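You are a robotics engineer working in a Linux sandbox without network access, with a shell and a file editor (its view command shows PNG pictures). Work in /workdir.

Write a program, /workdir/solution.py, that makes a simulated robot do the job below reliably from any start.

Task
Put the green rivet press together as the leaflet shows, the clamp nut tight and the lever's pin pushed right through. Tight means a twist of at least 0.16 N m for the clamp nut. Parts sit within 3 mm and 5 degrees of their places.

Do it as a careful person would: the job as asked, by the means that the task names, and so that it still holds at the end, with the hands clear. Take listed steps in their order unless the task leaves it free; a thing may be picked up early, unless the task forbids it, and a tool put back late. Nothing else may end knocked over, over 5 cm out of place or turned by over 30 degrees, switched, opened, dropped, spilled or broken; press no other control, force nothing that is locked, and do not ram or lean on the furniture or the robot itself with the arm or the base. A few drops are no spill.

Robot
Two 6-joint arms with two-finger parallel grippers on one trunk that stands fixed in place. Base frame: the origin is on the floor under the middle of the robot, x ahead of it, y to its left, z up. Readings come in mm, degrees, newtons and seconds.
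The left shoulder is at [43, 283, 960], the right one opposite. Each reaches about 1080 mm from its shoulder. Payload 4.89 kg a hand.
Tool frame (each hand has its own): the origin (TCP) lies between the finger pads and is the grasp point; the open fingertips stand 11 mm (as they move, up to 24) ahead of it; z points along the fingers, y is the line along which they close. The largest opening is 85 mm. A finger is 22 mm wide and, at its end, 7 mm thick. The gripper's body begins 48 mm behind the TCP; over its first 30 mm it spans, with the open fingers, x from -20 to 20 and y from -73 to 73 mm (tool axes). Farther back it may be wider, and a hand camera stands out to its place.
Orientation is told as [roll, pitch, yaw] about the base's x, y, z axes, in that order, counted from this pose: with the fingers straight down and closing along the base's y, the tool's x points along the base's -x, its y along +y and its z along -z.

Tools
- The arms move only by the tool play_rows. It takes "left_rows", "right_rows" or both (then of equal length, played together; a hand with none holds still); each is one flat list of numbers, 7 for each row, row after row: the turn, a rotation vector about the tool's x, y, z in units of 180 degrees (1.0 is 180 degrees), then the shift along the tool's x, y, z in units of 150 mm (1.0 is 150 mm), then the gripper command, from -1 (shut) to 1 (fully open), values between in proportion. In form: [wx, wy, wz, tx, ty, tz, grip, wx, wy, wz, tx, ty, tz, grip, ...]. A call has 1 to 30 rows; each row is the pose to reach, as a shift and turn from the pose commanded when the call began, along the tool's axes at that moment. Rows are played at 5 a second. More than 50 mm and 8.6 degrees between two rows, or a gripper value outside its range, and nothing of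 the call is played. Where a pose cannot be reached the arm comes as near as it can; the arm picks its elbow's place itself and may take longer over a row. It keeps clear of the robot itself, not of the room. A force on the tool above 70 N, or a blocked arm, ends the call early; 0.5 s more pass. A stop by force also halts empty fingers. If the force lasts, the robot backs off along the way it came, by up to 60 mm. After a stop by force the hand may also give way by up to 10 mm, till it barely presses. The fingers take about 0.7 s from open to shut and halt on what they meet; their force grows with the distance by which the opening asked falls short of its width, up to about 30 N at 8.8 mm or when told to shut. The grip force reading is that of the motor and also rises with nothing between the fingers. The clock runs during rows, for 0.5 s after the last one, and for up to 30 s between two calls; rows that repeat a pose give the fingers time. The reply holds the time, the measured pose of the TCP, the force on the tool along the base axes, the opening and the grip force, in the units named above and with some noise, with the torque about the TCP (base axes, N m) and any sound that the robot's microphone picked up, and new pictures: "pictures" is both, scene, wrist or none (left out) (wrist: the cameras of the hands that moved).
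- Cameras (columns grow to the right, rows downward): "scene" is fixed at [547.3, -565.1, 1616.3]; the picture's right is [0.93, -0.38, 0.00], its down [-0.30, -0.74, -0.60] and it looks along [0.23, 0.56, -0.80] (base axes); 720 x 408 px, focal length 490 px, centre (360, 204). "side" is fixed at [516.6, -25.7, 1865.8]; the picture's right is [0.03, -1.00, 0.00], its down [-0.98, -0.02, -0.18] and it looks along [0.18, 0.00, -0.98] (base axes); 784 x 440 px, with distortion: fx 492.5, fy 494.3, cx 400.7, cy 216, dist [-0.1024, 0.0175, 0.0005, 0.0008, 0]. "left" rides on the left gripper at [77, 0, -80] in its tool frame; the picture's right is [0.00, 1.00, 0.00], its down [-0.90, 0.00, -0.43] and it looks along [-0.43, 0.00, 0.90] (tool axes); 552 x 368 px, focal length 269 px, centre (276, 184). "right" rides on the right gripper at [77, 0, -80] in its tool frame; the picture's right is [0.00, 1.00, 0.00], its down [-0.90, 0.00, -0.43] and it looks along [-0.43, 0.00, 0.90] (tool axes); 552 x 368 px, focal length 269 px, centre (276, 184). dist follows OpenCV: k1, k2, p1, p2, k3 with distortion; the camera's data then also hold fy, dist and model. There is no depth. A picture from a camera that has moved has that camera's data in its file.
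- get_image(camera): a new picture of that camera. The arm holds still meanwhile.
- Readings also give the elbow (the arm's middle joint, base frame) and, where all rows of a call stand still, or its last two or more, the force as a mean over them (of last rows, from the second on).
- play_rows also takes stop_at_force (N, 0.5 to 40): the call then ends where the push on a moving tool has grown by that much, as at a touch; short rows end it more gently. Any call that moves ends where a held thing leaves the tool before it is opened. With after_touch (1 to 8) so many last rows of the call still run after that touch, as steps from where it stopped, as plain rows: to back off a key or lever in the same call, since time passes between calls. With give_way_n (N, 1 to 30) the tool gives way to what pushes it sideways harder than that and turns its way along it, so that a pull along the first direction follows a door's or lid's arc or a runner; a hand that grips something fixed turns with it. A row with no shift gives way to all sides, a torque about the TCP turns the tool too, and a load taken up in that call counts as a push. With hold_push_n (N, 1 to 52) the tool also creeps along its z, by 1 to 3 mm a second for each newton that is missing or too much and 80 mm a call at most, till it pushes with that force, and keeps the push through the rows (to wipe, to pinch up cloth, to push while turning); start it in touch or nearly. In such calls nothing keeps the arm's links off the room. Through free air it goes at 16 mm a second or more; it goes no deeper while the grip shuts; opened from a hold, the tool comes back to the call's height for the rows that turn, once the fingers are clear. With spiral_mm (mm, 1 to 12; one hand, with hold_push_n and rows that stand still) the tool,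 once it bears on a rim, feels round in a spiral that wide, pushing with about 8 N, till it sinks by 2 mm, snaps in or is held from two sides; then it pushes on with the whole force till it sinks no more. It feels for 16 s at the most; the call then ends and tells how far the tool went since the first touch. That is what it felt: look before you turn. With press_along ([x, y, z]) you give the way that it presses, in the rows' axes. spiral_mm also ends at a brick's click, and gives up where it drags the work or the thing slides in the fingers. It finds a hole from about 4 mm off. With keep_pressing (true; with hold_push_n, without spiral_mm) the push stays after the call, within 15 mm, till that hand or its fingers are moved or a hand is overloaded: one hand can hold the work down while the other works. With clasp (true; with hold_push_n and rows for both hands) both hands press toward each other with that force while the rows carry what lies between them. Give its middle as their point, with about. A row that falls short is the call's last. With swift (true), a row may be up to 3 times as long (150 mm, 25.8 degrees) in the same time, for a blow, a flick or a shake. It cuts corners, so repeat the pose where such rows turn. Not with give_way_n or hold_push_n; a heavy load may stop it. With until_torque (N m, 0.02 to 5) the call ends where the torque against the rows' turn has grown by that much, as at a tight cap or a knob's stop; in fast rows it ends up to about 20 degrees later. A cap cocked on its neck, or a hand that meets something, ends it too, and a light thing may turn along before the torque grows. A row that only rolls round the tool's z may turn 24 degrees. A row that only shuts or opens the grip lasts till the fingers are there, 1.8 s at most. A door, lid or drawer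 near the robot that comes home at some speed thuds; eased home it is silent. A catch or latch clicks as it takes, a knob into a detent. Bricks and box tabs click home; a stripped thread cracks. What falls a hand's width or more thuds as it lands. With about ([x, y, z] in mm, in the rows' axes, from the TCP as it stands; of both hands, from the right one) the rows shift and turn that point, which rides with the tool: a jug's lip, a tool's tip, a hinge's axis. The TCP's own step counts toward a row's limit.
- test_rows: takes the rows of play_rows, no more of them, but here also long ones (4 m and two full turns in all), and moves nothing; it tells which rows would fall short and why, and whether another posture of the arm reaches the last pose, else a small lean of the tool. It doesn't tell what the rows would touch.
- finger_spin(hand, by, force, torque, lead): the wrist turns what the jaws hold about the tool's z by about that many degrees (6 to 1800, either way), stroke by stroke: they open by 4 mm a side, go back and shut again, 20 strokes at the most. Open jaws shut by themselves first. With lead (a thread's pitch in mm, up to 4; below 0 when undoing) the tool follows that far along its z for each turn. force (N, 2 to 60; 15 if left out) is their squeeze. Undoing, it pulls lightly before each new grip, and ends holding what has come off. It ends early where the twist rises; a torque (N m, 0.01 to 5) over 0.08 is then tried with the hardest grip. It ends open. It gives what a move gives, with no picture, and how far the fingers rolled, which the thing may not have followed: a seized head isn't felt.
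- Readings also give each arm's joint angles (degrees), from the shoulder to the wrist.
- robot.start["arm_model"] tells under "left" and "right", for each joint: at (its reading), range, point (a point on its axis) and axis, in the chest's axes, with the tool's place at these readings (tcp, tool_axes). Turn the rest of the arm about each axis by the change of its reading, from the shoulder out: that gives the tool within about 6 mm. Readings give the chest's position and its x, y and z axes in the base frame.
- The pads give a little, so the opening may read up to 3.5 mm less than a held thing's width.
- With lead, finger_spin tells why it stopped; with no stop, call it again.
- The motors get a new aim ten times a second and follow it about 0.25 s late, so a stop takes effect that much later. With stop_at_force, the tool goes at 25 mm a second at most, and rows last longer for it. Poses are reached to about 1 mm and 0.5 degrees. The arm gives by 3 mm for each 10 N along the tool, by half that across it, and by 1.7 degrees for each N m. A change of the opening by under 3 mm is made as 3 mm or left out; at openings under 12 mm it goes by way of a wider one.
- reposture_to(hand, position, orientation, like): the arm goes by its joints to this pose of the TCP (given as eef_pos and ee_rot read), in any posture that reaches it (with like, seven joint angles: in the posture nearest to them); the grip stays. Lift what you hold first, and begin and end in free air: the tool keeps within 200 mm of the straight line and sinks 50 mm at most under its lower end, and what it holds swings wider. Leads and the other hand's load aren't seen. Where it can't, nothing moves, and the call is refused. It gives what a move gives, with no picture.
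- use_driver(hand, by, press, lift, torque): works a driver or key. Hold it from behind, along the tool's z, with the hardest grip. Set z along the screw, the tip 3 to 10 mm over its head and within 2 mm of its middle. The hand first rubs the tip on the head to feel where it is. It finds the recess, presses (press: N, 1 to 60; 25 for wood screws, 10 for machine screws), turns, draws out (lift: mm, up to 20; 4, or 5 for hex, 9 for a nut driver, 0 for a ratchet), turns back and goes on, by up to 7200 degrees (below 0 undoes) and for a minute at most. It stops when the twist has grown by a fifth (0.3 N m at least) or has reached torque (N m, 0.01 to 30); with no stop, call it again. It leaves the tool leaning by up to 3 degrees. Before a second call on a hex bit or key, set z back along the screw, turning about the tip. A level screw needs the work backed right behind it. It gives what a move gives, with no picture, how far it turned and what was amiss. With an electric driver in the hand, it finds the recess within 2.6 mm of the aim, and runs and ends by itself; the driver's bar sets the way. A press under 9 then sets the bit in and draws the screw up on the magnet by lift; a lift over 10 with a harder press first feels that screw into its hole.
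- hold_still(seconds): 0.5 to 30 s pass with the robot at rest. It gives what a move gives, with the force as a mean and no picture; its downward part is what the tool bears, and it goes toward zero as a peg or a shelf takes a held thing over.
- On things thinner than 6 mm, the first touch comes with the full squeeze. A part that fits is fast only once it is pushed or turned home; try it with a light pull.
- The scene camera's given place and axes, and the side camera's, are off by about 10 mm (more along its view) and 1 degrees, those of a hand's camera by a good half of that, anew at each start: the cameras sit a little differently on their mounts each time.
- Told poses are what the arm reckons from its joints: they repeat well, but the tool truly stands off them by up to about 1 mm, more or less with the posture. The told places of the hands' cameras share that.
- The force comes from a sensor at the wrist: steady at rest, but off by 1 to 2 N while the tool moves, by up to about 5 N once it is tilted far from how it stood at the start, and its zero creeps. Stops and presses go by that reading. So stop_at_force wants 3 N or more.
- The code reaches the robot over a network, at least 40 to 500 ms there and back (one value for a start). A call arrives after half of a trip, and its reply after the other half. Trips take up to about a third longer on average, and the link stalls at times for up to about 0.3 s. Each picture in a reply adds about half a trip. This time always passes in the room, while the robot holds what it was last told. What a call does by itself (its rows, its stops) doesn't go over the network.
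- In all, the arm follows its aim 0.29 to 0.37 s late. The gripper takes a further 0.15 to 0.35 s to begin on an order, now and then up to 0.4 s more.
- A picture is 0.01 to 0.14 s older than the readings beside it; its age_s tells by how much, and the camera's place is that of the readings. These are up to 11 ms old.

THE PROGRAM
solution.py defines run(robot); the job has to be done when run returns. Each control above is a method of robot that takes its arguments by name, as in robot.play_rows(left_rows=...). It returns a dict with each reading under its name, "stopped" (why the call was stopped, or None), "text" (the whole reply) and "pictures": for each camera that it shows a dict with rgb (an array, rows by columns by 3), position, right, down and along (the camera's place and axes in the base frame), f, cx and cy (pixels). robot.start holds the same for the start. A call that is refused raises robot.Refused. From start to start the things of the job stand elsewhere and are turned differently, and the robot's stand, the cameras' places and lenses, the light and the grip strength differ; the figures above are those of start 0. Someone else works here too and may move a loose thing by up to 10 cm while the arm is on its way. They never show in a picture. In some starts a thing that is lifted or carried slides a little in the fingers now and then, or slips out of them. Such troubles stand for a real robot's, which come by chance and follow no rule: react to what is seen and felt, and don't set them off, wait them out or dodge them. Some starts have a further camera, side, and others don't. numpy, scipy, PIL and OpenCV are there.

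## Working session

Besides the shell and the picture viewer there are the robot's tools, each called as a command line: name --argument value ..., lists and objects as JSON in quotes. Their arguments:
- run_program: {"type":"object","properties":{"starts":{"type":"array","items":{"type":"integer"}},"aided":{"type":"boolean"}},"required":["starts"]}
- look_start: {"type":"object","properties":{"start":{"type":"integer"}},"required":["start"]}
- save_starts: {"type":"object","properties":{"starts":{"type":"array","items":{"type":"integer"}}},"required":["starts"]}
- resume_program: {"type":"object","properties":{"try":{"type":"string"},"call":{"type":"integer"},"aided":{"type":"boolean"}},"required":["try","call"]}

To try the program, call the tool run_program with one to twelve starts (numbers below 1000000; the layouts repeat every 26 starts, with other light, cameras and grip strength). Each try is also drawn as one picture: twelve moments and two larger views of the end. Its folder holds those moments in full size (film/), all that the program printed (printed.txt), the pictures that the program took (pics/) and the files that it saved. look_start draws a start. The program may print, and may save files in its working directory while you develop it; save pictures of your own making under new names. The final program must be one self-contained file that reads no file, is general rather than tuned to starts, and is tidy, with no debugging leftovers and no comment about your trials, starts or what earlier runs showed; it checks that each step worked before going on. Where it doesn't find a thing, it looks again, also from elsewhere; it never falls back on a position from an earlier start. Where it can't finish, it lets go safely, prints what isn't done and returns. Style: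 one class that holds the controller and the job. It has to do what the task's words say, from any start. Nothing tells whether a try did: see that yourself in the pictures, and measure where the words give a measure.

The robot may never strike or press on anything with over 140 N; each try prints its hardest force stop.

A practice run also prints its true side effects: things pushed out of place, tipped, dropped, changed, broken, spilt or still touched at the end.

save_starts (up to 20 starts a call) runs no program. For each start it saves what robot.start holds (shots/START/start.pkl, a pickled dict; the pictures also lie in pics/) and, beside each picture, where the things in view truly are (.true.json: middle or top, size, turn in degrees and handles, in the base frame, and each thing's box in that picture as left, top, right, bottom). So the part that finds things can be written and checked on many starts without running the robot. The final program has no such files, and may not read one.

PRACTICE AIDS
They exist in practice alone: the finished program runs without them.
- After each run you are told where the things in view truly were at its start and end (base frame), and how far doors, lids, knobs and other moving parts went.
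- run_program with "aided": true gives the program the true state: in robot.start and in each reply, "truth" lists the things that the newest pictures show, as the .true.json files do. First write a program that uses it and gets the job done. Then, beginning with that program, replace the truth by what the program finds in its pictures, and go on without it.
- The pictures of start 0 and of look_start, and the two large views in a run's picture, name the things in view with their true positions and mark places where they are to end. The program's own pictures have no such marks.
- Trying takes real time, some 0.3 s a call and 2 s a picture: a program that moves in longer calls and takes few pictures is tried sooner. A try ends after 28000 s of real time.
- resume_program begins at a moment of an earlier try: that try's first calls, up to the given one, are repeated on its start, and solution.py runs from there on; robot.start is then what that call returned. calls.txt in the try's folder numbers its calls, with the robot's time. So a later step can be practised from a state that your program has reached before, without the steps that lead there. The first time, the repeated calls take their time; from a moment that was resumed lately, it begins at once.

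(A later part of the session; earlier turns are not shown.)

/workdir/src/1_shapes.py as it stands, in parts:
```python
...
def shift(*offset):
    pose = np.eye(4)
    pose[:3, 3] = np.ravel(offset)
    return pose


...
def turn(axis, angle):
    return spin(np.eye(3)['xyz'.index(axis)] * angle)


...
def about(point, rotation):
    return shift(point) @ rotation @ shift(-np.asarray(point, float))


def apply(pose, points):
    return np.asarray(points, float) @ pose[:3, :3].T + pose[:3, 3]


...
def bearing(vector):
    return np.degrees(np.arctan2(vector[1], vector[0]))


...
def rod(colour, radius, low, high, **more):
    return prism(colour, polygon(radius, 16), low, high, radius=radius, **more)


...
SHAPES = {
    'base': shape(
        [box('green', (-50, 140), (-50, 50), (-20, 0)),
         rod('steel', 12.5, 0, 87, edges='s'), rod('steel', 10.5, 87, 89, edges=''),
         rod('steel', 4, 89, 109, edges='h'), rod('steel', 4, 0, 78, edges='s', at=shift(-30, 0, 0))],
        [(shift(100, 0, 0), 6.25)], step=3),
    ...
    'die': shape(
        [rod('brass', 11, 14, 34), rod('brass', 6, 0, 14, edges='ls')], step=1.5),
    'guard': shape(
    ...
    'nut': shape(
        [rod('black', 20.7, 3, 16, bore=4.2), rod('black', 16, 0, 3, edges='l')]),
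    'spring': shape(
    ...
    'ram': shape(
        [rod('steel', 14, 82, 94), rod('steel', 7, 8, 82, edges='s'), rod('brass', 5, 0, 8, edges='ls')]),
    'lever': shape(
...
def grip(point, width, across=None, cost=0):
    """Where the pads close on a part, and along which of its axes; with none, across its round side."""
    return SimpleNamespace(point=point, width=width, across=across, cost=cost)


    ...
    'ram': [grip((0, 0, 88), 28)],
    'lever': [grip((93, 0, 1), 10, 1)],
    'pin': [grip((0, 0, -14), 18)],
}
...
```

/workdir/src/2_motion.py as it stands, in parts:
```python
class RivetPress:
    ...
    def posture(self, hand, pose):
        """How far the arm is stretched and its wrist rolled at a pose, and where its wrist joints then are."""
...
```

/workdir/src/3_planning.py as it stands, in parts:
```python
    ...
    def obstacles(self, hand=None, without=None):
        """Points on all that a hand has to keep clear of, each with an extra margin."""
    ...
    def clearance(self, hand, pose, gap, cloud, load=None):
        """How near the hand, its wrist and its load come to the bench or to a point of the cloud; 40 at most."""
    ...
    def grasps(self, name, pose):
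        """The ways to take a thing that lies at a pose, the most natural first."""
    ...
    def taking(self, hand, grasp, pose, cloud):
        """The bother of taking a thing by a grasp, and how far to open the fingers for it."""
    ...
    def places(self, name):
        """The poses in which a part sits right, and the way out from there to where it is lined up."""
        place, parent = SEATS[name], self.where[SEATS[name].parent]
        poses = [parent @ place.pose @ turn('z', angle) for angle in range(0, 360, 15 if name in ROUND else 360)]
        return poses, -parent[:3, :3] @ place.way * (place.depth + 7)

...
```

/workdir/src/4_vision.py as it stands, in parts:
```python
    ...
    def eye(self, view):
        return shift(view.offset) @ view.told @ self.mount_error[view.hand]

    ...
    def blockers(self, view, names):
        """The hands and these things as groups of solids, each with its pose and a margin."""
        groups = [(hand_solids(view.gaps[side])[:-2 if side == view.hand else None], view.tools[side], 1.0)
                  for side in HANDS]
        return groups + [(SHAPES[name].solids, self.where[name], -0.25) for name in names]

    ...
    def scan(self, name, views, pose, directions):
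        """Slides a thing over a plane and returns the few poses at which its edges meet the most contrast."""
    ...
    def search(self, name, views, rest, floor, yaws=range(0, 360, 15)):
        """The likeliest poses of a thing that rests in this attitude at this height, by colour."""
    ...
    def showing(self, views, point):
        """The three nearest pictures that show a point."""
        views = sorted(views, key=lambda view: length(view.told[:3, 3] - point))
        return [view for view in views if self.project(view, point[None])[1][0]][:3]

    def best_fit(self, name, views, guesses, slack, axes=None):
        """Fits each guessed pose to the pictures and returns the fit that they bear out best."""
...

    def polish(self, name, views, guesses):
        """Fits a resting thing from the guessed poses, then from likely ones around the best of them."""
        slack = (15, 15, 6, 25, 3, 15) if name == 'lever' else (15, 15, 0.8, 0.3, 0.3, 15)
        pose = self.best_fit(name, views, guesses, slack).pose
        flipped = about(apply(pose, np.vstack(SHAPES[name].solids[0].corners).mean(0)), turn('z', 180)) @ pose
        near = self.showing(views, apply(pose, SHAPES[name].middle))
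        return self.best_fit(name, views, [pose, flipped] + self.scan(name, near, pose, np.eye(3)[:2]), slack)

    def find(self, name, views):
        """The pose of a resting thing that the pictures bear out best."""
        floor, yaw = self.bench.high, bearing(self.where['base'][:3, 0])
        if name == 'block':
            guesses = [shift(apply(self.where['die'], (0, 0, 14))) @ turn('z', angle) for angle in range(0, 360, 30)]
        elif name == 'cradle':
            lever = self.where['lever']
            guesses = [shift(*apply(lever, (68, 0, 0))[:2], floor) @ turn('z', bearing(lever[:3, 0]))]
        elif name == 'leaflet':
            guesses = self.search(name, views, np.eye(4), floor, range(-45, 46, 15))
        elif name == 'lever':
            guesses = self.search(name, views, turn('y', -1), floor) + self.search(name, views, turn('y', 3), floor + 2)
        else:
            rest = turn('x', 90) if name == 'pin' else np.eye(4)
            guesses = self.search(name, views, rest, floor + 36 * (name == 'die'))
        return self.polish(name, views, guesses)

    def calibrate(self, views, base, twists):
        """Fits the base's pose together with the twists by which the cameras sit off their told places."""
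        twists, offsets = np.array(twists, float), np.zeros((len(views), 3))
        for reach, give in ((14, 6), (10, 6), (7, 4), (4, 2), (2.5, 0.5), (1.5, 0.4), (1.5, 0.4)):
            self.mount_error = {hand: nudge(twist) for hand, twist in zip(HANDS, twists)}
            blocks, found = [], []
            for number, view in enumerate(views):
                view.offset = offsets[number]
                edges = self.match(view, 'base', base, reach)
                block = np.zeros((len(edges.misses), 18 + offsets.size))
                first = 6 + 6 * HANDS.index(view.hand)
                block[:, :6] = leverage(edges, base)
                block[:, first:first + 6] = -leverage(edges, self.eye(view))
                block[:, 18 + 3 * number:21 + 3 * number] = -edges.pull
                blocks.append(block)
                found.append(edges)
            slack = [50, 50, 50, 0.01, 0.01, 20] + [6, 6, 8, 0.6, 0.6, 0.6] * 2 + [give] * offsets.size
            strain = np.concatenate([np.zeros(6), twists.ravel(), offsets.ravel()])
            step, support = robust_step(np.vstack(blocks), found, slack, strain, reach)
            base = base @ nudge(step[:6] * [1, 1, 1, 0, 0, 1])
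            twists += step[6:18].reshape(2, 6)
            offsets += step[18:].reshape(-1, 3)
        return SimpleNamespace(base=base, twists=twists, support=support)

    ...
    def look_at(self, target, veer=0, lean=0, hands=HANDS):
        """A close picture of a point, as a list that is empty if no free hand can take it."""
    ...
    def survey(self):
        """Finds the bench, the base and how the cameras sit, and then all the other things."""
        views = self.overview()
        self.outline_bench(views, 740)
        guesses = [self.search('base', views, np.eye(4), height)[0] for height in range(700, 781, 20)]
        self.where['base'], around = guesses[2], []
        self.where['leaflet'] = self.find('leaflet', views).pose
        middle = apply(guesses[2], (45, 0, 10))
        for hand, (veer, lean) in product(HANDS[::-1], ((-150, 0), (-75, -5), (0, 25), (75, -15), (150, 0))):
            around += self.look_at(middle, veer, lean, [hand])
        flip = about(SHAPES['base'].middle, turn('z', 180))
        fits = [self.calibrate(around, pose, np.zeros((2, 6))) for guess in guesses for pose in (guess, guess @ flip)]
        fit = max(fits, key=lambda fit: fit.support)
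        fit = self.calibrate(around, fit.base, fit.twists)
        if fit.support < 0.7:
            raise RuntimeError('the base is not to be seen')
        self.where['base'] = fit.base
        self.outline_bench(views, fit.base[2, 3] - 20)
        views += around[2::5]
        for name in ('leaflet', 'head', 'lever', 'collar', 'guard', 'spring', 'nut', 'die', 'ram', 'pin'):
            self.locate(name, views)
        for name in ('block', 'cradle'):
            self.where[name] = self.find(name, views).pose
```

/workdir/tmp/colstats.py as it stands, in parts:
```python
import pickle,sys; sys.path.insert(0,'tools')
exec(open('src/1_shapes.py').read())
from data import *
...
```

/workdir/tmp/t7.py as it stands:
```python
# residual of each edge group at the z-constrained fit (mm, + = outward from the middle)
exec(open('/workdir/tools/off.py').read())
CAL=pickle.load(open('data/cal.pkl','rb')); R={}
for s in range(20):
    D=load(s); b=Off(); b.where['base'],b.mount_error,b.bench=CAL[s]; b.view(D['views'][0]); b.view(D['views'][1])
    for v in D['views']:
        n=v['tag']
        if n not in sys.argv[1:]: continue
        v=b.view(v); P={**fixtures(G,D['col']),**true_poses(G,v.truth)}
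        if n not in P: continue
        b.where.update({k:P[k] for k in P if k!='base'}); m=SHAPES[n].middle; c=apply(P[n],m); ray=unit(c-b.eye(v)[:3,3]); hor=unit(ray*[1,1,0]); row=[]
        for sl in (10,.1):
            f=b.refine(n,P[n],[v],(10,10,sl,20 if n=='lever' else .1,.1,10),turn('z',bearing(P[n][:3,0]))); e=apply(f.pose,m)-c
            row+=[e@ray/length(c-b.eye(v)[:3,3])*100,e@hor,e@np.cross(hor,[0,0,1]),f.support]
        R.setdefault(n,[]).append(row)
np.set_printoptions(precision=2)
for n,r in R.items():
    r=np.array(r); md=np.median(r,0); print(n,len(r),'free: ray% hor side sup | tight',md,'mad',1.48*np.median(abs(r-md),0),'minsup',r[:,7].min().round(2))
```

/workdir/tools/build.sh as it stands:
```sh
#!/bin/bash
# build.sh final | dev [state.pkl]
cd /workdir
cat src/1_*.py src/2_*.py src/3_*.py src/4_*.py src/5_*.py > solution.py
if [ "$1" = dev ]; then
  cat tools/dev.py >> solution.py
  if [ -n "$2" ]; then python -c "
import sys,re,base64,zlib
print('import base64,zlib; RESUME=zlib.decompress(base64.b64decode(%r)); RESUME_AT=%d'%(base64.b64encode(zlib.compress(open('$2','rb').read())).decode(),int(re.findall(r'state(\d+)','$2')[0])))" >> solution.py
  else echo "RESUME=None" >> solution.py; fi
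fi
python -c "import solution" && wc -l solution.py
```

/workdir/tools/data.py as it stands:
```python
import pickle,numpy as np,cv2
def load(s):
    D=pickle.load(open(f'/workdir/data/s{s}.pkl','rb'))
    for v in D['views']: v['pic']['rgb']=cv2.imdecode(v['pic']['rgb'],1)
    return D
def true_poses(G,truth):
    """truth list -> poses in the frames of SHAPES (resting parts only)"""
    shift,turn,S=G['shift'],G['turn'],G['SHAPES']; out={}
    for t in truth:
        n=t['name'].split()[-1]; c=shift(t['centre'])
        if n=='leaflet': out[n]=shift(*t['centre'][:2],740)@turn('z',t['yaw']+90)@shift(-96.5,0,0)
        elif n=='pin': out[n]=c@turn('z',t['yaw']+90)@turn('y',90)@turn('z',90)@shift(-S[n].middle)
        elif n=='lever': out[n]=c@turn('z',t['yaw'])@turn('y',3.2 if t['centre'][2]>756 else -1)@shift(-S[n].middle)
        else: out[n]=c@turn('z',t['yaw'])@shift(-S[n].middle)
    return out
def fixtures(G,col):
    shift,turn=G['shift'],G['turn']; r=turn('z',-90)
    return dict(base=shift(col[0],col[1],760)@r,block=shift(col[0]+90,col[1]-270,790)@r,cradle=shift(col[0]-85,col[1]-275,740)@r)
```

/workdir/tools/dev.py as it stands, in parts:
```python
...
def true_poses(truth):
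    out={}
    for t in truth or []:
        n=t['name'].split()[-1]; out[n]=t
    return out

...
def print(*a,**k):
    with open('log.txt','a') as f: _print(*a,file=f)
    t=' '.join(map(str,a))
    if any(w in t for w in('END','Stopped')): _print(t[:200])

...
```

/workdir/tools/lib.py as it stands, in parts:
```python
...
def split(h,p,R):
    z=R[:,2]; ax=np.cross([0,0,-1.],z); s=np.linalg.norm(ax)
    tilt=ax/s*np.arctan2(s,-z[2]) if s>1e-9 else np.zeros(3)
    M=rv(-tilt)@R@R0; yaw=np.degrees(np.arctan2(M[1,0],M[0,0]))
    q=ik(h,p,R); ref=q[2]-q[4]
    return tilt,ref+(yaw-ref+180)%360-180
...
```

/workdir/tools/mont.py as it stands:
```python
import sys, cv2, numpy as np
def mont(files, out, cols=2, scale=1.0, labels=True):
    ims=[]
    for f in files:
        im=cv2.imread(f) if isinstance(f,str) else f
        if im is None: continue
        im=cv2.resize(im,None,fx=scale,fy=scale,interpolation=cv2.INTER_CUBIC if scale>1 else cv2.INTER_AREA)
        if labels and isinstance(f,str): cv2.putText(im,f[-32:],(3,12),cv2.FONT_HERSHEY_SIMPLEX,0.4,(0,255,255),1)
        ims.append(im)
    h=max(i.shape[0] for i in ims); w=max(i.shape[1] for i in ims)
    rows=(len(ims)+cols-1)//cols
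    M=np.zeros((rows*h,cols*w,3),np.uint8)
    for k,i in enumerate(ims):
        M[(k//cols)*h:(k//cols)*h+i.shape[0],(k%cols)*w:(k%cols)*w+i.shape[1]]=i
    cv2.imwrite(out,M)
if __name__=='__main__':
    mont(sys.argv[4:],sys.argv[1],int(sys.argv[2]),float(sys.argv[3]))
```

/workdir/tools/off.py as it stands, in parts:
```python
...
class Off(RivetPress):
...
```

```bash
cd /workdir && python - <<'E'
s=open('src/1_shapes.py').read()
s=s.replace("[rod('brass', 11, 14, 34), rod('brass', 6, 0, 14, edges='ls')]","[rod('brass', 10.9, 14.2, 33.6), rod('brass', 6, 0, 14.2, edges='ls')]")
s=s.replace("rod('steel', 14, 82, 94)","rod('steel', 13.8, 82, 94)").replace("rod('black', 20.7, 3, 16, bore=4.2)","rod('black', 20.55, 3, 16, bore=4.2)")
open('src/1_shapes.py','w').write(s)
s=open('src/4_vision.py').read()
s=s.replace("self.where[name], -0.25) for name in names]","self.where[name], -1.2) for name in names]")
i=s.index('    def polish'); j=s.index('    def calibrate')
s=s[:i]+'''    def polish(self, name, views, guesses):
        """Fits a resting thing from the guessed poses, then from likely ones around the best of them."""
        slack = (15, 15, 0.5, 25, 0.7, 15) if name == 'lever' else (15, 15, 0.3, 0.2, 0.2, 15)
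        pose = self.best_fit(name, views, guesses, slack).pose
        near = self.showing(views, apply(pose, SHAPES[name].middle))
        return self.best_fit(name, views, [pose] + self.scan(name, near, pose, np.eye(3)[:2]), slack)

    def find(self, name, views):
        """The pose of a resting thing that the pictures bear out best."""
        floor = self.bench.high
        if name == 'block':
            guesses = [shift(apply(self.where['die'], (0, 0, 14))) @ turn('z', angle) for angle in range(0, 360, 30)]
        elif name == 'cradle':
            yaw = bearing(self.where['base'][:3, 0])
            guesses = self.search(name, views, np.eye(4), floor, [yaw])
            guesses.append(shift(*apply(self.where['lever'], (68, 0, 0))[:2], floor) @ turn('z', yaw))
        elif name == 'leaflet':
            guesses = self.search(name, views, np.eye(4), floor, range(-45, 46, 15))
        elif name == 'lever':
            guesses = self.search(name, views, turn('y', -1), floor) + self.search(name, views, turn('y', 3), floor + 2)
        elif name == 'pin':
            guesses = self.search(name, views, turn('x', 90), floor)
            guesses += [pose @ about((0, 0, -13), turn('y', 180)) for pose in guesses]
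        else:
            guesses = self.search(name, views, np.eye(4), floor + 36 * (name == 'die'))
        return self.polish(name, views, guesses)

'''+s[j:]
s=s.replace('''        for name in ('block', 'cradle'):
            self.where[name] = self.find(name, views).pose
''','''        for name in ('block', 'cradle'):
            fit = self.find(name, views)
            if fit.support < 0.5:
                fit = self.find(name, views + self.look_at(apply(fit.pose, SHAPES[name].middle), 60))
            if fit.support > 0.42:
                self.where[name] = fit.pose
''')
open('src/4_vision.py','w').write(s)
E
cat > tmp/t8.py <<'E'
exec(open('/workdir/tools/off.py').read())
CAL=pickle.load(open('data/cal.pkl','rb'))
for a in sys.argv[1:]:
    s,n=a.split(':'); s=int(s)
    D=load(s); b=Off(); _,b.mount_error,b.bench=CAL[s]
    b.where={**fixtures(G,D['col']),**true_poses(G,[t for v in D['views'][::-1] for t in v['truth']])}
    for m in 'die guard collar head nut spring ram'.split(): b.where[m]=b.places(m)[0][0]
    T=b.where[n]; print(a,D['col'][:2],T[:3,3],'yaw',bearing(T[:3,2 if n=='pin' else 0]),{k:apply(v,SHAPES[k].middle)[:2] for k,v in b.where.items() if k in('pin','lever','cradle','block','leaflet')})
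    cloud=b.obstacles(without=n)
    for g in b.grasps(n,T):
        t=T@g.reach; p=b.posture('right',t); lean=np.degrees(np.arcsin(t[:3,2]@np.cross(t[:3,1],[0,0,1])))
        if p.stretch<840 and g.cost-abs(lean-10)/25<.3 and g.cost-abs(lean-10)/25>.1: print(f'   lean {lean:.0f} st {p.stretch:.0f} roll {p.roll:.0f} clear {b.clearance("right",t,round(g.width)+9,cloud):.1f}',b.taking('right',g,T,cloud))
E
export OMP_NUM_THREADS=1 OPENBLAS_NUM_THREADS=1; python tmp/t7.py die nut ram > tmp/o1 & python tmp/t8.py 1:pin 5:pin 10:pin 10:lever 12:lever; wait; cat tmp/o1
```

```text
1:pin [840.  50.] [ 986.2 -312.2  748. ] yaw 23.0 {'block': array([ 930., -250.]), 'cradle': array([ 755., -225.]), 'lever': array([ 755., -260.]), 'pin': array([ 989., -311.]), 'leaflet': array([1183.,  -15.])}
   lean 10 st 767 roll -26 clear -9.2 (inf, 27)
   lean 15 st 746 roll -26 clear -9.8 (inf, 27)
   lean 0 st 811 roll -25 clear -8.1 (inf, 27)
   lean 20 st 727 roll -26 clear -10.2 (inf, 27)
   lean 0 st 811 roll 155 clear -8.1 (inf, 27)
   lean 30 st 693 roll -26 clear -12.5 (inf, 27)
   lean -10 st 767 roll 154 clear -9.2 (inf, 27)
   lean 40 st 667 roll -24 clear -14.4 (inf, 27)
   lean -20 st 727 roll 154 clear -10.2 (inf, 27)
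   lean 45 st 658 roll -23 clear -14.6 (inf, 27)
   lean -30 st 693 roll 154 clear -12.5 (inf, 27)
   lean -45 st 658 roll 157 clear -14.6 (inf, 27)
5:pin [790.   0.] [ 950.4 -274.5  748. ] yaw 29.999999999999996 {'block': array([ 880., -300.]), 'cradle': array([ 705., -275.]), 'lever': array([ 620., -255.]), 'pin': array([ 953., -273.]), 'leaflet': array([1123.,   -4.])}
   lean 10 st 738 roll -31 clear -5.6 (inf, 27)
   lean 10 st 826 roll 152 clear 4.2 (inf, 27)
   lean 15 st 718 roll -31 clear -8.4 (inf, 27)
   lean 0 st 780 roll -30 clear -1.0 (inf, 27)
   lean 20 st 699 roll -31 clear -10.0 (inf, 27)
   lean 0 st 780 roll 150 clear -1.0 (inf, 27)
   lean 30 st 665 roll -31 clear -12.5 (inf, 27)
   lean -10 st 826 roll -28 clear 4.2 (inf, 27)
   lean -10 st 738 roll 149 clear -5.6 (inf, 27)
   lean 40 st 640 roll -29 clear -14.7 (inf, 27)
   lean -20 st 699 roll 149 clear -10.0 (inf, 27)
   lean 45 st 631 roll -28 clear -14.7 (inf, 27)
   lean -30 st 665 roll 149 clear -12.5 (inf, 27)
   lean -45 st 631 roll 152 clear -14.7 (inf, 27)
10:pin [790. 150.] [ 890.5 -254.4  748. ] yaw -33.0 {'block': array([ 880., -150.]), 'cradle': array([ 705., -125.]), 'lever': array([ 725., -187.]), 'pin': array([ 893., -256.]), 'leaflet': array([1147.,  189.])}
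   lean 10 st 696 roll 37 clear -7.1 (inf, 27)
   lean 10 st 763 roll -146 clear -2.1 (inf, 27)
   lean 15 st 681 roll 38 clear -9.5 (inf, 27)
   lean 15 st 781 roll -148 clear -1.0 (inf, 27)
   lean 0 st 728 roll 36 clear -5.2 (inf, 27)
   lean 20 st 668 roll 38 clear -10.1 (inf, 27)
   lean 0 st 728 roll -144 clear -5.2 (inf, 27)
   lean 20 st 800 roll -149 clear 2.4 (inf, 27)
   lean 30 st 645 roll 38 clear -12.1 (inf, 27)
   lean -10 st 763 roll 34 clear -2.1 (inf, 27)
   lean 30 st 838 roll -153 clear 2.9 (inf, 27)
   lean -10 st 696 roll -143 clear -7.1 (inf, 27)
   lean 40 st 631 roll 36 clear -14.4 (inf, 27)
   lean -20 st 800 roll 31 clear 2.4 (inf, 27)
   lean -20 st 668 roll -142 clear -10.1 (inf, 27)
   lean 45 st 627 roll 35 clear -14.9 (inf, 27)
   lean -30 st 838 roll 27 clear 2.9 (inf, 27)
   lean -30 st 645 roll -142 clear -12.1 (inf, 27)
   lean -45 st 627 roll -145 clear -14.9 (inf, 27)
10:lever [790. 150.] [742.8 -86.1 749.2] yaw -100.0 {'block': array([ 880., -150.]), 'cradle': array([ 705., -125.]), 'lever': array([ 725., -187.]), 'pin': array([ 893., -256.]), 'leaflet': array([1147.,  189.])}
   lean 10 st 576 roll -74 clear -3.6 (inf, 19)
   lean 10 st 624 roll 113 clear -3.6 (inf, 19)
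   lean 15 st 566 roll -76 clear -3.6 (inf, 19)
   lean 15 st 637 roll 115 clear -3.6 (inf, 19)
   lean 0 st 599 roll -71 clear -3.6 (inf, 19)
   lean 20 st 556 roll -78 clear -3.6 (inf, 19)
   lean 0 st 599 roll 109 clear -3.6 (inf, 19)
   lean 20 st 650 roll 117 clear -3.6 (inf, 19)
   lean 30 st 540 roll -81 clear -3.6 (inf, 19)
   lean -10 st 624 roll -67 clear -3.6 (inf, 19)
   lean 30 st 678 roll 122 clear -3.7 (inf, 19)
   lean -10 st 576 roll 106 clear -3.6 (inf, 19)
   lean 40 st 527 roll -84 clear -3.6 (inf, 19)
   lean -20 st 650 roll -63 clear -3.6 (inf, 19)
   lean 40 st 707 roll 128 clear -3.7 (inf, 19)
   lean -20 st 556 roll 102 clear -3.6 (inf, 19)
   lean 45 st 523 roll -86 clear -3.6 (inf, 19)
   lean 45 st 721 roll 132 clear -4.3 (inf, 19)
   lean -30 st 678 roll -58 clear -3.7 (inf, 19)
   lean -30 st 540 roll 99 clear -3.6 (inf, 19)
   lean -45 st 721 roll -48 clear -4.3 (inf, 19)
   lean -45 st 523 roll 94 clear -3.6 (inf, 19)
12:lever [790. 200.] [794.9 -47.3 749.2] yaw 155.0 {'block': array([ 880., -100.]), 'cradle': array([705., -75.]), 'lever': array([702.,  -4.]), 'pin': array([ 986., -175.]), 'leaflet': array([1165.,  201.])}
   lean 10 st 636 roll 49 clear -3.5 (inf, 19)
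   lean 10 st 688 roll -136 clear -3.2 (inf, 19)
   lean 15 st 625 roll 50 clear -3.4 (inf, 19)
   lean 15 st 703 roll -137 clear -3.2 (inf, 19)
   lean 0 st 660 roll 47 clear -3.5 (inf, 19)
   lean 20 st 615 roll 51 clear -3.4 (inf, 19)
   lean 0 st 660 roll -133 clear -3.5 (inf, 19)
   lean 20 st 718 roll -139 clear -3.2 (inf, 19)
   lean 30 st 600 roll 52 clear -3.4 (inf, 19)
   lean -10 st 688 roll 44 clear -3.2 (inf, 19)
   lean 30 st 749 roll -143 clear -3.2 (inf, 19)
   lean -10 st 636 roll -131 clear -3.5 (inf, 19)
   lean 40 st 590 roll 51 clear -3.4 (inf, 19)
   lean -20 st 718 roll 41 clear -3.2 (inf, 19)
   lean 40 st 782 roll -148 clear -4.5 (inf, 19)
   lean -20 st 615 roll -129 clear -3.4 (inf, 19)
   lean 45 st 588 roll 50 clear -3.4 (inf, 19)
   lean 45 st 799 roll -151 clear -9.1 (inf, 19)
   lean -30 st 749 roll 37 clear -3.2 (inf, 19)
   lean -30 st 600 roll -128 clear -3.4 (inf, 19)
   lean -45 st 799 roll 29 clear -3.6 (inf, 19)
   lean -45 st 588 roll -130 clear -3.4 (inf, 19)
ram 20 free: ray% hor side sup | tight [ 0.66  0.35 -0.16  0.74 -0.07 -0.35 -0.16  0.73] mad [0.71 0.53 0.39 0.06 0.07 0.28 0.38 0.06] minsup 0.54
nut 20 free: ray% hor side sup | tight [0.27 0.54 0.03 0.77 0.15 0.44 0.04 0.75] mad [0.61 0.74 0.51 0.02 0.23 0.65 0.51 0.04] minsup 0.63
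die 20 free: ray% hor side sup | tight [ 1.33  1.03 -0.11  0.71 -0.02 -0.07 -0.07  0.64] mad [1.45 1.5  0.35 0.05 0.14 0.43 0.33 0.15] minsup 0.49
```

```bash
cd /workdir && python - <<'E'
s=open('src/1_shapes.py').read()
s=s.replace("""    'lever': [grip((93, 0, 1), 10, 1)],
    'pin': [grip((0, 0, -14), 18)],""","""    'lever': [grip((x, 0, 1), 10, 1, cost=abs(x - 100) / 15) for x in (108, 93, 75)]
    + [grip((x, 0, 0), 23.4, 1, cost=x / 50) for x in (140, 165)],
    'pin': [grip((0, 0, -14), 18), grip((0, 0, 15), 8, cost=1), grip((0, 0, 3), 58, 2, cost=2)],""")
open('src/1_shapes.py','w').write(s)
E
export OMP_NUM_THREADS=1 OPENBLAS_NUM_THREADS=1; python tmp/t5.py 1 5 11 > tmp/o1 2>&1 & python tmp/t5.py 10 12 > tmp/o2 2>&1; wait; cat tmp/o1 tmp/o2 | grep -E 'start|pin|lever|FAIL|Error'; tools/build.sh dev
cat > tools/log.sh <<'E'
#!/bin/bash
# log.sh run [grep pattern] : the dev log without the survey's finds
grep -v ' find \|anchor' /workdir/runs/$1/log.txt | grep -E "${2:-.}" | sed 's/  */ /g; s/\[ /[/g; s/ \]/]/g; s/\.0,/,/g; s/\.0\]/]/g' | cut -c1-${3:-170}
E
chmod +x tools/log.sh
```

```text
start 1 [840.  50.]
   relay pin right 5.4 26 [ 996. -308.  770.] yaw 23 lean 10 -> [708.   0. 770.] yaw 0 lean 10
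   pin left 4.4 36 [677.  -0. 770.] yaw 0 lean 15 -> [807. -13. 924.] yaw 0 lean 15 6s
   lever right 2.9 28 [ 755. -254.  780.] yaw 90 lean 10 -> [ 840. -108.  924.] yaw 90 lean 7 1s
start 5 [790.   0.]
   relay pin right 3.8 26 [ 960. -269.  770.] yaw 30 lean 10 -> [648. -30. 770.] yaw 0 lean 10
   pin left 4.2 36 [623. -30. 767.] yaw 0 lean 0 -> [763. -63. 921.] yaw 0 lean 0 5s
   lever right 1.9 28 [ 618. -246.  771.] yaw -80 lean 10 -> [ 790. -175.  922.] yaw 90 lean 11 0s
start 11 [790. 100.]
   relay pin right 2.8 36 [ 757. -357.  770.] yaw -5 lean 10 -> [619.  60. 770.] yaw 0 lean 10
   pin left 4.2 36 [623.  60. 767.] yaw 0 lean 0 -> [763.  37. 921.] yaw 0 lean 0 5s
   lever right 3.4 28 [680. -87. 771.] yaw -33 lean 10 -> [790. -35. 922.] yaw -90 lean 9 1s
start 10 [790. 150.]
   relay pin right 3.8 26 [ 900. -260.  770.] yaw -33 lean 10 -> [648.  30. 770.] yaw 0 lean 10
   pin left 4.2 36 [623.  30. 767.] yaw 0 lean 0 -> [763.  87. 921.] yaw 0 lean 0 7s
   lever right 4.2 41 [ 718. -227.  770.] yaw 80 lean 10 -> [790. -57. 921.] yaw 90 lean 11 1s
start 12 [790. 200.]
   relay pin right 3.1 36 [ 964. -182.  770.] yaw 19 lean 15 -> [617. 150. 770.] yaw 0 lean 15
   pin left 4.2 36 [623. 150. 767.] yaw 0 lean 0 -> [763. 137. 921.] yaw 0 lean 0 6s
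   lever right 4.1 41 [665.  13. 770.] yaw -25 lean 10 -> [790.  -7. 921.] yaw 90 lean 11 1s
1389 solution.py
```

run_program --starts '[0]' --aided true

```text
start 0: the program crashed; ended at 1414 s after 602 calls; force stops 0; side effects: rp lever is still touched; rp pin is still touched; picture: runs/023_start0/film.png
truly, at the start (base frame, mm): brass rivet die middle [880.0, -170.0, 793.0], turned -90.0 degrees; die guard middle [939.0, 460.0, 749.0], turned 9.0 degrees; column collar middle [800.0, 231.0, 770.0], turned -59.0 degrees; press head middle [663.0, 202.0, 786.0], turned 111.0 degrees; return spring middle [640.0, -183.0, 755.0], turned 106.0 degrees; press ram middle [892.0, 88.0, 787.0], turned -140.0 degrees; press lever middle [705.0, -210.0, 758.0], turned -90.0 degrees; pivot pin middle [894.0, -302.0, 748.0], turned -79.0 degrees; clamp nut middle [1026.0, 346.0, 748.0], turned 59.0 degrees
truly, at the end (base frame, mm): brass rivet die middle [790.0, 0.0, 763.0], turned -45.0 degrees; die guard middle [790.0, 0.0, 769.0], turned 5.0 degrees; column collar middle [790.0, 100.0, 790.0], turned -89.0 degrees; press head middle [791.0, 61.0, 866.0], turned -89.0 degrees; return spring middle [792.0, 1.0, 865.0], turned -163.0 degrees; press ram middle [792.0, 1.0, 845.0], turned 145.0 degrees; press lever middle [794.0, -68.0, 1040.0], turned -89.0 degrees; pivot pin middle [758.0, 37.0, 911.0], turned -77.0 degrees; clamp nut middle [790.0, 100.0, 858.0], turned 15.0 degrees; leaflet middle [1064.0, -89.0, 873.0], turned -92.0 degrees
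Stopped because there is no free way for the right hand. Not done: lever and pin
Traceback (most recent call last):
  File "solution.py", line 1388, in run
    b.run(); b.say('END',b.done,f'cpu {time.process_time():.0f}')
    ~~~~~^^
  File "solution.py", line 1281, in run
    self.park(hand)
    ~~~~~~~~~^^^^^^
  File "solution.py", line 517, in park
    self.travel(hand, goal)
    ~~~~~~~~~~~^^^^^^^^^^^^
  File "solution.py", line 509, in travel
    raise RuntimeError(f'there is no free way for the {hand} hand')
RuntimeError: there is no free way for the left hand
```

```bash
cd /workdir; tools/log.sh 023_start0
```

```text
[0 0s] STEP survey cpu 0
[91 256s] base [789.8 100.5 760.3] -90.17
[92 260s] STEP fit die cpu 64
[92 260s] plan die right cost 2.7 open 40 w 22 pick [876.6 -170.2 823.] yaw 0 lean 10 -> [786.2 0.5 793.1] yaw -0 lean 10 7s
[97 276s] polish die col 0.44 sup 0.81 err [0.2 0.6 -0.] true [880, -170, 793] yaw -90 tilt 0
[99 278s] polish die col 0.56 sup 0.83 err [0.4 0.5 0.] true [880, -170, 793] yaw -90 tilt 0
[107 290s] hold die gap 22.0 shift [-1. 0.3 1.6] turn [-0.1 -1.8 0.] sup 0.72 err [2. 0.3 -0.9] true [880, -170, 837] yaw -90 tilt 0
[110 295s] hold die gap 22.0 shift [0.3 -0. -0.4] turn [-0. 0. 0.] sup 0.73 err [0.2 1.6 -1.7] true [788, -2, 785] yaw -45 tilt 3
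[111 296s] correct die 1.77 [1.1 0.7 0.7] [0.3 -0.2 -0.]
[112 296s] hold die gap 22.0 shift [0.2 0. -0.2] turn [0. 0.1 -0.] sup 0.71 err [0.5 1.2 -0.7] true [789, -1, 785] yaw -45 tilt 2
[113 298s] correct die 0.38 [-0.1 0.3 -0.2] [-0.1 -0. 0.]
 STOP 115 stopped in row 3 (right hand): it sank and bears again, or is held from two sides; the commanded pose is now the measured one
[115 304s] SPIRAL from [787.8 -2.2 807.5] moved [0.3 1.4 -13.9]
[116 305s] push die left -1.3 calls 3 [0.2, -0.3, 2.9]
[119 309s] off_place die 1.2 sup 0.70 err [-0.5 0.8 -1.] true [790, 0, 763] yaw -45 tilt 0
[120 310s] STEP fit guard cpu 72
[120 310s] plan guard left cost 2.9 open 62 w 44 pick [938.3 460.6 768.1] yaw 15 lean 0 -> [789.5 0.5 788.2] yaw -45 lean -0 4s
[128 334s] polish guard col 0.65 sup 0.87 err [-0.3 0.7 0.7] true [939, 460, 749] yaw 9 tilt 0
[130 336s] polish guard col 0.36 sup 0.47 err [-86.4 5.7 0.9] true [1025, 455, 749] yaw 4 tilt 0
[133 342s] TROUBLE RuntimeError: the fingers missed the guard
[172 419s] plan guard left cost 4.6 open 62 w 44 pick [1018.5 455.5 768.1] yaw 0 lean 20 -> [783.2 0.5 788.6] yaw -0 lean 20 2s
[175 428s] polish guard col 0.64 sup 0.88 err [-0.8 0.8 0.6] true [1025, 455, 749] yaw 4 tilt 0
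[178 432s] polish guard col 0.75 sup 0.93 err [-1.3 0.8 1.4] true [1025, 455, 749] yaw 4 tilt 0
[184 441s] hold guard gap 43.7 shift [-0.7 0.2 1.2] turn [0.1 -0.5 -0.] sup 0.80 err [-0.4 0.4 0.5] true [1025, 455, 794] yaw 4 tilt 0
[190 453s] hold guard gap 43.7 shift [0.5 0. -0.6] turn [-0. 0.2 0.] sup 0.77 err [0.1 0.6 0.8] true [789, -1, 795] yaw 4 tilt 0
[191 455s] correct guard 1.16 [0.2 1. 0.4] [-0.3 -0.3 0.]
[192 459s] push guard left 0.4 calls 1 [0.9, -1.6, 2.8]
[195 463s] off_place guard 0.7 sup 0.88 err [-0.6 0.7 0.9] true [790, 0, 769] yaw 5 tilt 0
[196 464s] STEP fit collar cpu 85
[196 464s] plan collar left cost 1.7 open 56 w 38 pick [797.9 233.5 807.9] yaw -45 lean 10 -> [789. 103.2 827.3] yaw -75 lean 10 2s
[200 472s] polish collar col 0.55 sup 0.87 err [-0.3 0.3 0.8] true [800, 231, 770] yaw -59 tilt 0
[204 477s] polish collar col 0.62 sup 0.93 err [-0.3 0.4 1.] true [800, 231, 770] yaw -59 tilt 0
[211 488s] hold collar gap 36.9 shift [-1. 0.3 0.2] turn [0. 0. -0.] sup 0.82 err [0.1 0.2 0.7] true [800, 231, 815] yaw -59 tilt 0
[214 493s] hold collar gap 36.9 shift [0. -0. -0.] turn [-0. -0. 0.] sup 0.79 err [0.3 0.2 2.2] true [789, 100, 905] yaw -89 tilt 0
[215 494s] correct collar 1.23 [0.3 0. -0.8] [0.4 -0.2 0.]
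[216 494s] hold collar gap 36.9 shift [-0. -0. 0.] turn [-0. 0. 0.] sup 0.79 err [0.3 0.1 1.9] true [790, 100, 904] yaw -89 tilt 0
[217 496s] correct collar 0.85 [-0.6 0.5 0.4] [-0.1 -0.1 0.]
[219 510s] push collar left 1.2 calls 2 [-0.5, -0.5, 0]
[222 513s] off_place collar 0.5 sup 0.66 err [-0.5 0.6 0.7] true [790, 100, 790] yaw -89 tilt 0
[223 515s] STEP fit head cpu 88
[223 515s] plan head left cost 1.6 open 60 w 42 pick [666.7 189.4 777.1] yaw -249 lean 10 -> [789.7 75.4 856.1] yaw -90 lean 10 0s
[228 526s] polish head col 0.70 sup 0.79 err [-0.8 0.1 1.4] true [663, 202, 786] yaw 111 tilt 0
[230 528s] polish head col 0.78 sup 0.81 err [-0.6 0.2 1.3] true [663, 202, 786] yaw 111 tilt 0
[236 539s] hold head gap 42.2 shift [0. 0.1 0.1] turn [-0.1 0.2 0.1] sup 0.73 err [-0.8 0.8 0.9] true [663, 201, 832] yaw 111 tilt 0
[242 552s] hold head gap 42.2 shift [0.1 0. -0.1] turn [0. -0.1 0.] sup 0.69 err [0.3 0.9 1.7] true [789, 61, 921] yaw -90 tilt 0
[243 554s] correct head 0.80 [0.4 -0.3 -0.1] [0.3 0.1 -0.2]
[244 561s] push head left 0.2 calls 1 [-0.6, 0.4, -5.3]
[247 565s] off_place head 1.8 sup 0.72 err [-0.2 0.1 1.5] true [791, 60, 865] yaw -90 tilt 2
[248 566s] STEP fit nut cpu 89
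[248 566s] plan nut left cost 3.6 open 59 w 41 pick [1019.1 346.1 769.] yaw 0 lean 20 -> [785.2 105. 887.5] yaw -45 lean 20 2s
[251 575s] polish nut col 0.61 sup 0.78 err [-0. 0.2 0.2] true [1026, 346, 748] yaw 59 tilt 0
[253 577s] polish nut col 0.65 sup 0.76 err [0. 0.3 0.3] true [1026, 346, 748] yaw 59 tilt 0
[259 587s] hold nut gap 42.2 shift [-1.4 0.2 0.9] turn [0. 0.3 -0.] sup 0.59 err [1.1 0.9 0.5] true [1026, 346, 793] yaw 59 tilt 0
[262 594s] hold nut gap 42.2 shift [0. 0. -0.] turn [-0. -0.7 0.] sup 0.67 err [1. -1.4 0.6] true [789, 101, 884] yaw -1 tilt 0
[262 594s] head [-0.1 0.3 60.9] [-0.3 2.2 0.5] sup 0.73 err [-0.5 -0.2 0.9] true [791, 60, 865] yaw -90 tilt 2
[263 595s] correct nut 1.14 [-0.2 0.6 -0.1] [0.8 0.3 -0.]
 STOP 265 stopped in row 3 (left hand): it sank and bears again, or is held from two sides; the commanded pose is now the measured one
[265 604s] SPIRAL from [785.8 106.5 896.4] moved [0.8 0.1 -8.7]
[266 605s] push nut left -0.4 calls 3 [-5.1, -0.4, 3]
[269 609s] head [-0.1 0.4 61.] [-0.3 2.3 0.5] sup 0.72 err [-0.4 -0.2 1.] true [791, 60, 865] yaw -90 tilt 2
[269 609s] off_place nut 1.0 sup 0.69 err [0.3 -0.2 0.5] true [790, 100, 866] yaw -1 tilt 0
[270 610s] STEP tighten cpu 93
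 STOP 365 stopped in row 4 (left hand): the torque grew by the amount asked; the commanded pose is now the measured one
[365 965s] torque stop [790.3, 99.8, 879.6] [0.4, -0.1, -56.2] [0.01, -0.01, -0.07]
[417 1028s] nip False -4 -3 -3 -4 -3 -3 1 2 2 2 1 1 2 0 1 1 0 2 2 0 1 0 2 1 2 3 2 1 0 3 1 1 1 1 1 0 1 1 1 1 1 1 1 2 1 2 0 3 1
 STOP 424 stopped in row 4 (left hand): the torque grew by the amount asked; the commanded pose is now the measured one
[424 1049s] torque stop [790.1, 100.4, 878.4] [-0.1, 0.2, -56] [0.03, 0.04, -0.13]
[444 1074s] nip True -5 -4 -5 -5 -5 -6 5 7 8 10 12 14 12 14 12 16 17
[446 1077s] STEP fit spring cpu 93
[446 1077s] plan spring right cost 1.4 open 40 w 22 pick [637.2 -181.9 779.4] yaw 0 lean 10 -> [791.2 -5.2 886.4] yaw -270 lean 12 2s
[453 1095s] polish spring col 0.63 sup 0.79 err [0.8 0.4 0.3] true [640, -183, 755] yaw 106 tilt 0
[455 1097s] polish spring col 0.67 sup 0.89 err [0.6 0.5 0.6] true [640, -183, 755] yaw 106 tilt 0
[461 1107s] hold spring gap 21.3 shift [0.1 0.3 -0.5] turn [-0. -0. 0.] sup 0.69 err [0.5 -0.1 1.5] true [640, -182, 800] yaw 106 tilt 0
[465 1116s] hold spring gap 21.3 shift [-0.1 0.2 -0.3] turn [0.2 2.8 -0.] sup 0.71 err [-0.2 0.6 2.] true [791, -2, 870] yaw -164 tilt 2
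[465 1116s] head [-0.6 0.7 61.8] [0. 0.9 -0.3] sup 0.64 err [0.1 0.4 1.7] true [790, 61, 866] yaw -90 tilt 1
[466 1118s] correct spring 3.73 [-1.3 1.1 2.5] [1.6 -0.4 -0.]
[467 1118s] hold spring gap 21.3 shift [-0. 0. 0.1] turn [0.1 0.3 -0.] sup 0.76 err [-0.7 0.7 2.] true [790, 0, 872] yaw -164 tilt 3
[467 1118s] head [-0.5 0.7 61.1] [0.1 0.3 -0.3] sup 0.64 err [0.1 0.7 1.4] true [790, 61, 866] yaw -90 tilt 1
[468 1119s] correct spring 0.94 [0.3 0.1 0.9] [-0.3 -0.1 -0.]
 STOP 470 stopped in row 3 (right hand): it sank and bears again, or is held from two sides; the commanded pose is now the measured one
[470 1132s] SPIRAL from [791.1 -4.2 891.8] moved [0.6 1.2 -2.8]
[471 1133s] push spring left 0.1 calls 3 [0.8, -0.5, 2.8]
[474 1137s] head [-0.6 0.6 61.7] [0. 0.6 0.9] sup 0.74 err [-0.2 0.5 1.8] true [791, 61, 866] yaw -89 tilt 1
[474 1137s] off_place spring 2.5 sup 0.69 err [-0.1 1.7 0.8] true [791, 1, 864] yaw -163 tilt 1
[475 1138s] STEP fit ram cpu 97
[475 1138s] plan ram left cost 3.1 open 46 w 28 pick [888.5 89.6 845.] yaw -15 lean 10 -> [791.5 3. 903.9] yaw -89 lean 9 13s
[483 1170s] polish ram col 0.62 sup 0.76 err [-0.2 0.9 -0.1] true [892, 88, 787] yaw -140 tilt 0
[485 1172s] polish ram col 0.68 sup 0.74 err [-0.1 1. 0.1] true [892, 88, 787] yaw -140 tilt 0
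[491 1182s] hold ram gap 27.7 shift [-0.2 0.2 0.5] turn [0.2 1. -0.] sup 0.70 err [0.1 0.8 -0.3] true [892, 88, 832] yaw -140 tilt 0
[494 1189s] hold ram gap 27.7 shift [0.2 -0. -0.2] turn [-0. -0. 0.] sup 0.74 err [0.7 -0.6 1.] true [791, 1, 935] yaw 146 tilt 0
[494 1189s] head [-0.8 0.9 62.] [0.1 0.6 0.9] sup 0.64 err [0.1 0.8 2.2] true [791, 61, 866] yaw -89 tilt 1
[495 1191s] correct ram 0.92 [-0.3 -0.3 -0.8] [0. -0.3 -0.]
[497 1202s] push ram left -1.9 calls 2 [-0.8, -0.7, 1.3]
[500 1206s] head [-0.9 0.7 61.9] [-0.1 0.6 0.9] sup 0.64 err [0. 1. 2.1] true [791, 61, 866] yaw -89 tilt 1
[500 1206s] off_place ram 1.9 sup 0.61 err [0.2 -0.7 0.6] true [791, 1, 844] yaw 145 tilt 1
[501 1207s] STEP hang_lever cpu 111
[501 1207s] plan pin none 0s
[501 1207s] plan pin right cost 4.8 open 27 w 18 pick [869.2 -307.3 769.9] yaw 13 lean 20 -> [615. 29.5 770.5] yaw 1 lean 20 2s
[501 1207s] plan pin left cost 4.1 open 36 w 18 pick [623. 29.8 767.7] yaw 1 lean 0 -> [764.6 37.3 922.9] yaw 1 lean 0 3s
[507 1228s] polish pin col 0.51 sup 0.84 err [0.6 0.3 -0.3] true [894, -302, 748] yaw -79 tilt 90
[509 1230s] polish pin col 0.53 sup 0.88 err [0.6 0.3 -0.1] true [894, -302, 748] yaw -79 tilt 90
[516 1240s] hold pin gap 17.9 shift [-0.2 0.1 0.2] turn [0.1 -0. 0.3] sup 0.80 err [1. 0.7 -0.2] true [894, -302, 793] yaw -80 tilt 90
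[521 1250s] hold pin gap 17.9 shift [-0.1 0.1 0.] turn [-0.2 -0.2 -0.1] sup 0.83 err [1.9 0.4 0.] true [638, 30, 778] yaw -89 tilt 89
[525 1258s] plan pin left cost 4.4 open 36 w 18 pick [622.9 30.1 767.3] yaw 1 lean 0 -> [764.6 37.2 922.9] yaw 1 lean 0 3s
[532 1279s] polish pin col 0.52 sup 0.79 err [-0.2 0.2 -0.] true [639, 30, 748] yaw -89 tilt 90
[534 1281s] polish pin col 0.49 sup 0.81 err [-0.1 0.3 -0.1] true [639, 30, 748] yaw -89 tilt 90
[540 1291s] hold pin gap 17.9 shift [-0.9 0.1 -0.1] turn [0.3 -0.2 0.4] sup 0.83 err [0.8 0.4 0.2] true [639, 30, 793] yaw -89 tilt 90
[540 1291s] plan lever right cost 4.2 open 41 w 23.4 pick [705.5 -260. 772.6] yaw 88 lean 10 -> [793.1 -106.4 920.6] yaw -269 lean 12 1s
[547 1310s] polish lever col 0.72 sup 0.70 err [0.5 0.8 -4.1] true [705, -210, 758] yaw -90 tilt 3
[547 1310s] plan lever right cost 4.5 open 41 w 23.4 pick [705.2 -275. 773.5] yaw 90 lean 10 -> [793.4 -131.1 920.4] yaw -269 lean 11 2s
[550 1315s] polish lever col 0.71 sup 0.76 err [0.4 0.6 -2.6] true [705, -210, 758] yaw -90 tilt 3
[553 1318s] polish lever col 0.78 sup 0.82 err [0.3 0.6 -1.3] true [705, -210, 758] yaw -90 tilt 3
[561 1330s] hold lever gap 23.9 shift [-0.3 0.1 0.7] turn [0.1 0.4 0.2] sup 0.66 err [0.1 1.2 -0.9] true [705, -210, 802] yaw -90 tilt 3
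[568 1344s] head [-0.5 0.6 60.3] [0.2 0.5 0.9] sup 0.63 err [-0.3 0.6 0.5] true [791, 61, 866] yaw -89 tilt 1
[568 1344s] hold lever gap 23.9 shift [0.1 0.1 0.4] turn [0.1 0.5 -0.1] sup 0.66 err [-0.2 0.4 -0.9] true [792, -66, 931] yaw -89 tilt 3
[568 1344s] hold pin gap 17.9 shift [0.5 0.1 -0.5] turn [0.1 0.3 -0.2] sup 0.84 err [0.1 0.8 1.] true [742, 36, 903] yaw -89 tilt 89
[569 1346s] correct lever 2.80 [0.3 0.2 -2.5] [0.1 -0.6 0.1]
[571 1346s] head [-0.5 0.6 60.1] [0. 0.5 1.] sup 0.65 err [-0.1 0.6 0.3] true [791, 61, 866] yaw -89 tilt 1
[571 1346s] hold lever gap 23.9 shift [0. -0. 0.2] turn [0.1 0.2 -0.] sup 0.67 err [-0.9 0.7 -0.6] true [793, -66, 928] yaw -89 tilt 3
[571 1346s] hold pin gap 17.9 shift [0. 0. -0.1] turn [0.1 -0. -0.] sup 0.84 err [0.1 0.8 1.] true [742, 36, 903] yaw -89 tilt 89
[572 1348s] correct lever 0.86 [0.7 -0.2 -0.2] [0.2 0.3 0.1]
[573 1351s] push lever left -0.8 calls 1 [0.7, 0.9, -2.8]
[575 1351s] head [-0.6 0.7 60.] [0. 0.6 0.9] sup 0.65 err [-0.1 0.6 0.2] true [791, 61, 866] yaw -89 tilt 1
[575 1351s] hold lever gap 23.9 shift [-0.2 0. -0.8] turn [0.1 -1. -0.1] sup 0.67 err [-0.9 0.8 -0.8] true [793, -66, 902] yaw -89 tilt 4
[575 1351s] hold pin gap 17.9 shift [-0. -0. -0.] turn [0.2 0. 0.] sup 0.84 err [0.1 0.8 1.] true [742, 36, 903] yaw -89 tilt 89
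[576 1353s] correct lever 2.49 [0.1 0.2 0.4] [-0.8 0.4 -0.4]
[577 1355s] correct pin 2.62 [0.2 -0.2 -2.5] [0. -0.6 -0.]
[579 1355s] head [-0.7 0.7 60.] [-0.2 0.7 1.] sup 0.64 err [0.2 0.7 0.1] true [791, 61, 866] yaw -89 tilt 1
[579 1355s] hold lever gap 23.9 shift [0. 0. 0.1] turn [0.1 0.1 -0.] sup 0.63 err [-0.3 0.8 -0.8] true [793, -66, 902] yaw -89 tilt 3
[579 1355s] hold pin gap 17.9 shift [0.1 0. -0.1] turn [0.1 -0. -0.] sup 0.82 err [0.1 0.5 1.2] true [743, 36, 901] yaw -89 tilt 90
[580 1357s] correct lever 1.28 [0.4 -0. -0.6] [-0.2 0.1 0.]
[581 1358s] correct pin 0.65 [-0.1 0.1 -0.3] [-0. 0.3 -0.]
[583 1358s] head [-0.6 0.7 60.] [-0.2 0.6 1.] sup 0.65 err [0.2 0.6 0.1] true [791, 61, 866] yaw -89 tilt 1
[583 1358s] hold lever gap 23.9 shift [0. -0. 0.] turn [0.1 0.1 -0.] sup 0.62 err [-0.4 0.7 -0.2] true [793, -66, 900] yaw -89 tilt 2
[583 1358s] hold pin gap 17.9 shift [0.1 -0. -0.] turn [0.1 0.1 0.] sup 0.81 err [0.3 0.7 0.5] true [742, 36, 901] yaw -89 tilt 90
[584 1360s] correct lever 1.65 [0.7 -0.1 0.3] [0.4 -0.1 0.1]
[585 1361s] correct pin 0.82 [0.7 -0.3 0.4] [-0. 0.2 0.1]
[587 1361s] head [-0.6 0.6 60.1] [-0.4 0.6 1.1] sup 0.65 err [0.4 0.6 0.2] true [791, 61, 866] yaw -89 tilt 1
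[587 1361s] hold lever gap 23.9 shift [0.2 0. 0.7] turn [0.1 0.8 -0.1] sup 0.67 err [-0.6 0.5 -0.5] true [794, -66, 900] yaw -89 tilt 2
[587 1361s] hold pin gap 17.9 shift [-0.1 0. 0.1] turn [0. -0. -0.] sup 0.84 err [0.3 0.3 1.1] true [743, 36, 901] yaw -89 tilt 90
[588 1364s] correct lever 2.96 [0.4 -0. -0.1] [0.9 0.5 -0.]
[589 1365s] correct pin 0.39 [0.1 0.1 0.] [-0. 0.5 0.1]
[591 1386s] SPIRAL from [743.1 36.1 921.1] moved [1.1 -1.9 -0.9]
 STOP 593 stopped in row 3 (left hand): it sank and bears again, or is held from two sides; the commanded pose is now the measured one
[593 1394s] SPIRAL from [744.5 34. 920.6] moved [-0.5 1.4 0.4]
[594 1396s] push pin left 20.9 calls 5 [-2, -2.4, 1.1]
[594 1396s] TROUBLE RuntimeError: the pin does not go through
[596 1400s] TROUBLE RuntimeError: there is no free way for the right hand
[598 1405s] TROUBLE RuntimeError: there is no free way for the right hand
[600 1409s] TROUBLE RuntimeError: there is no free way for the right hand
Stopped because there is no free way for the right hand. Not done: lever and pin
```

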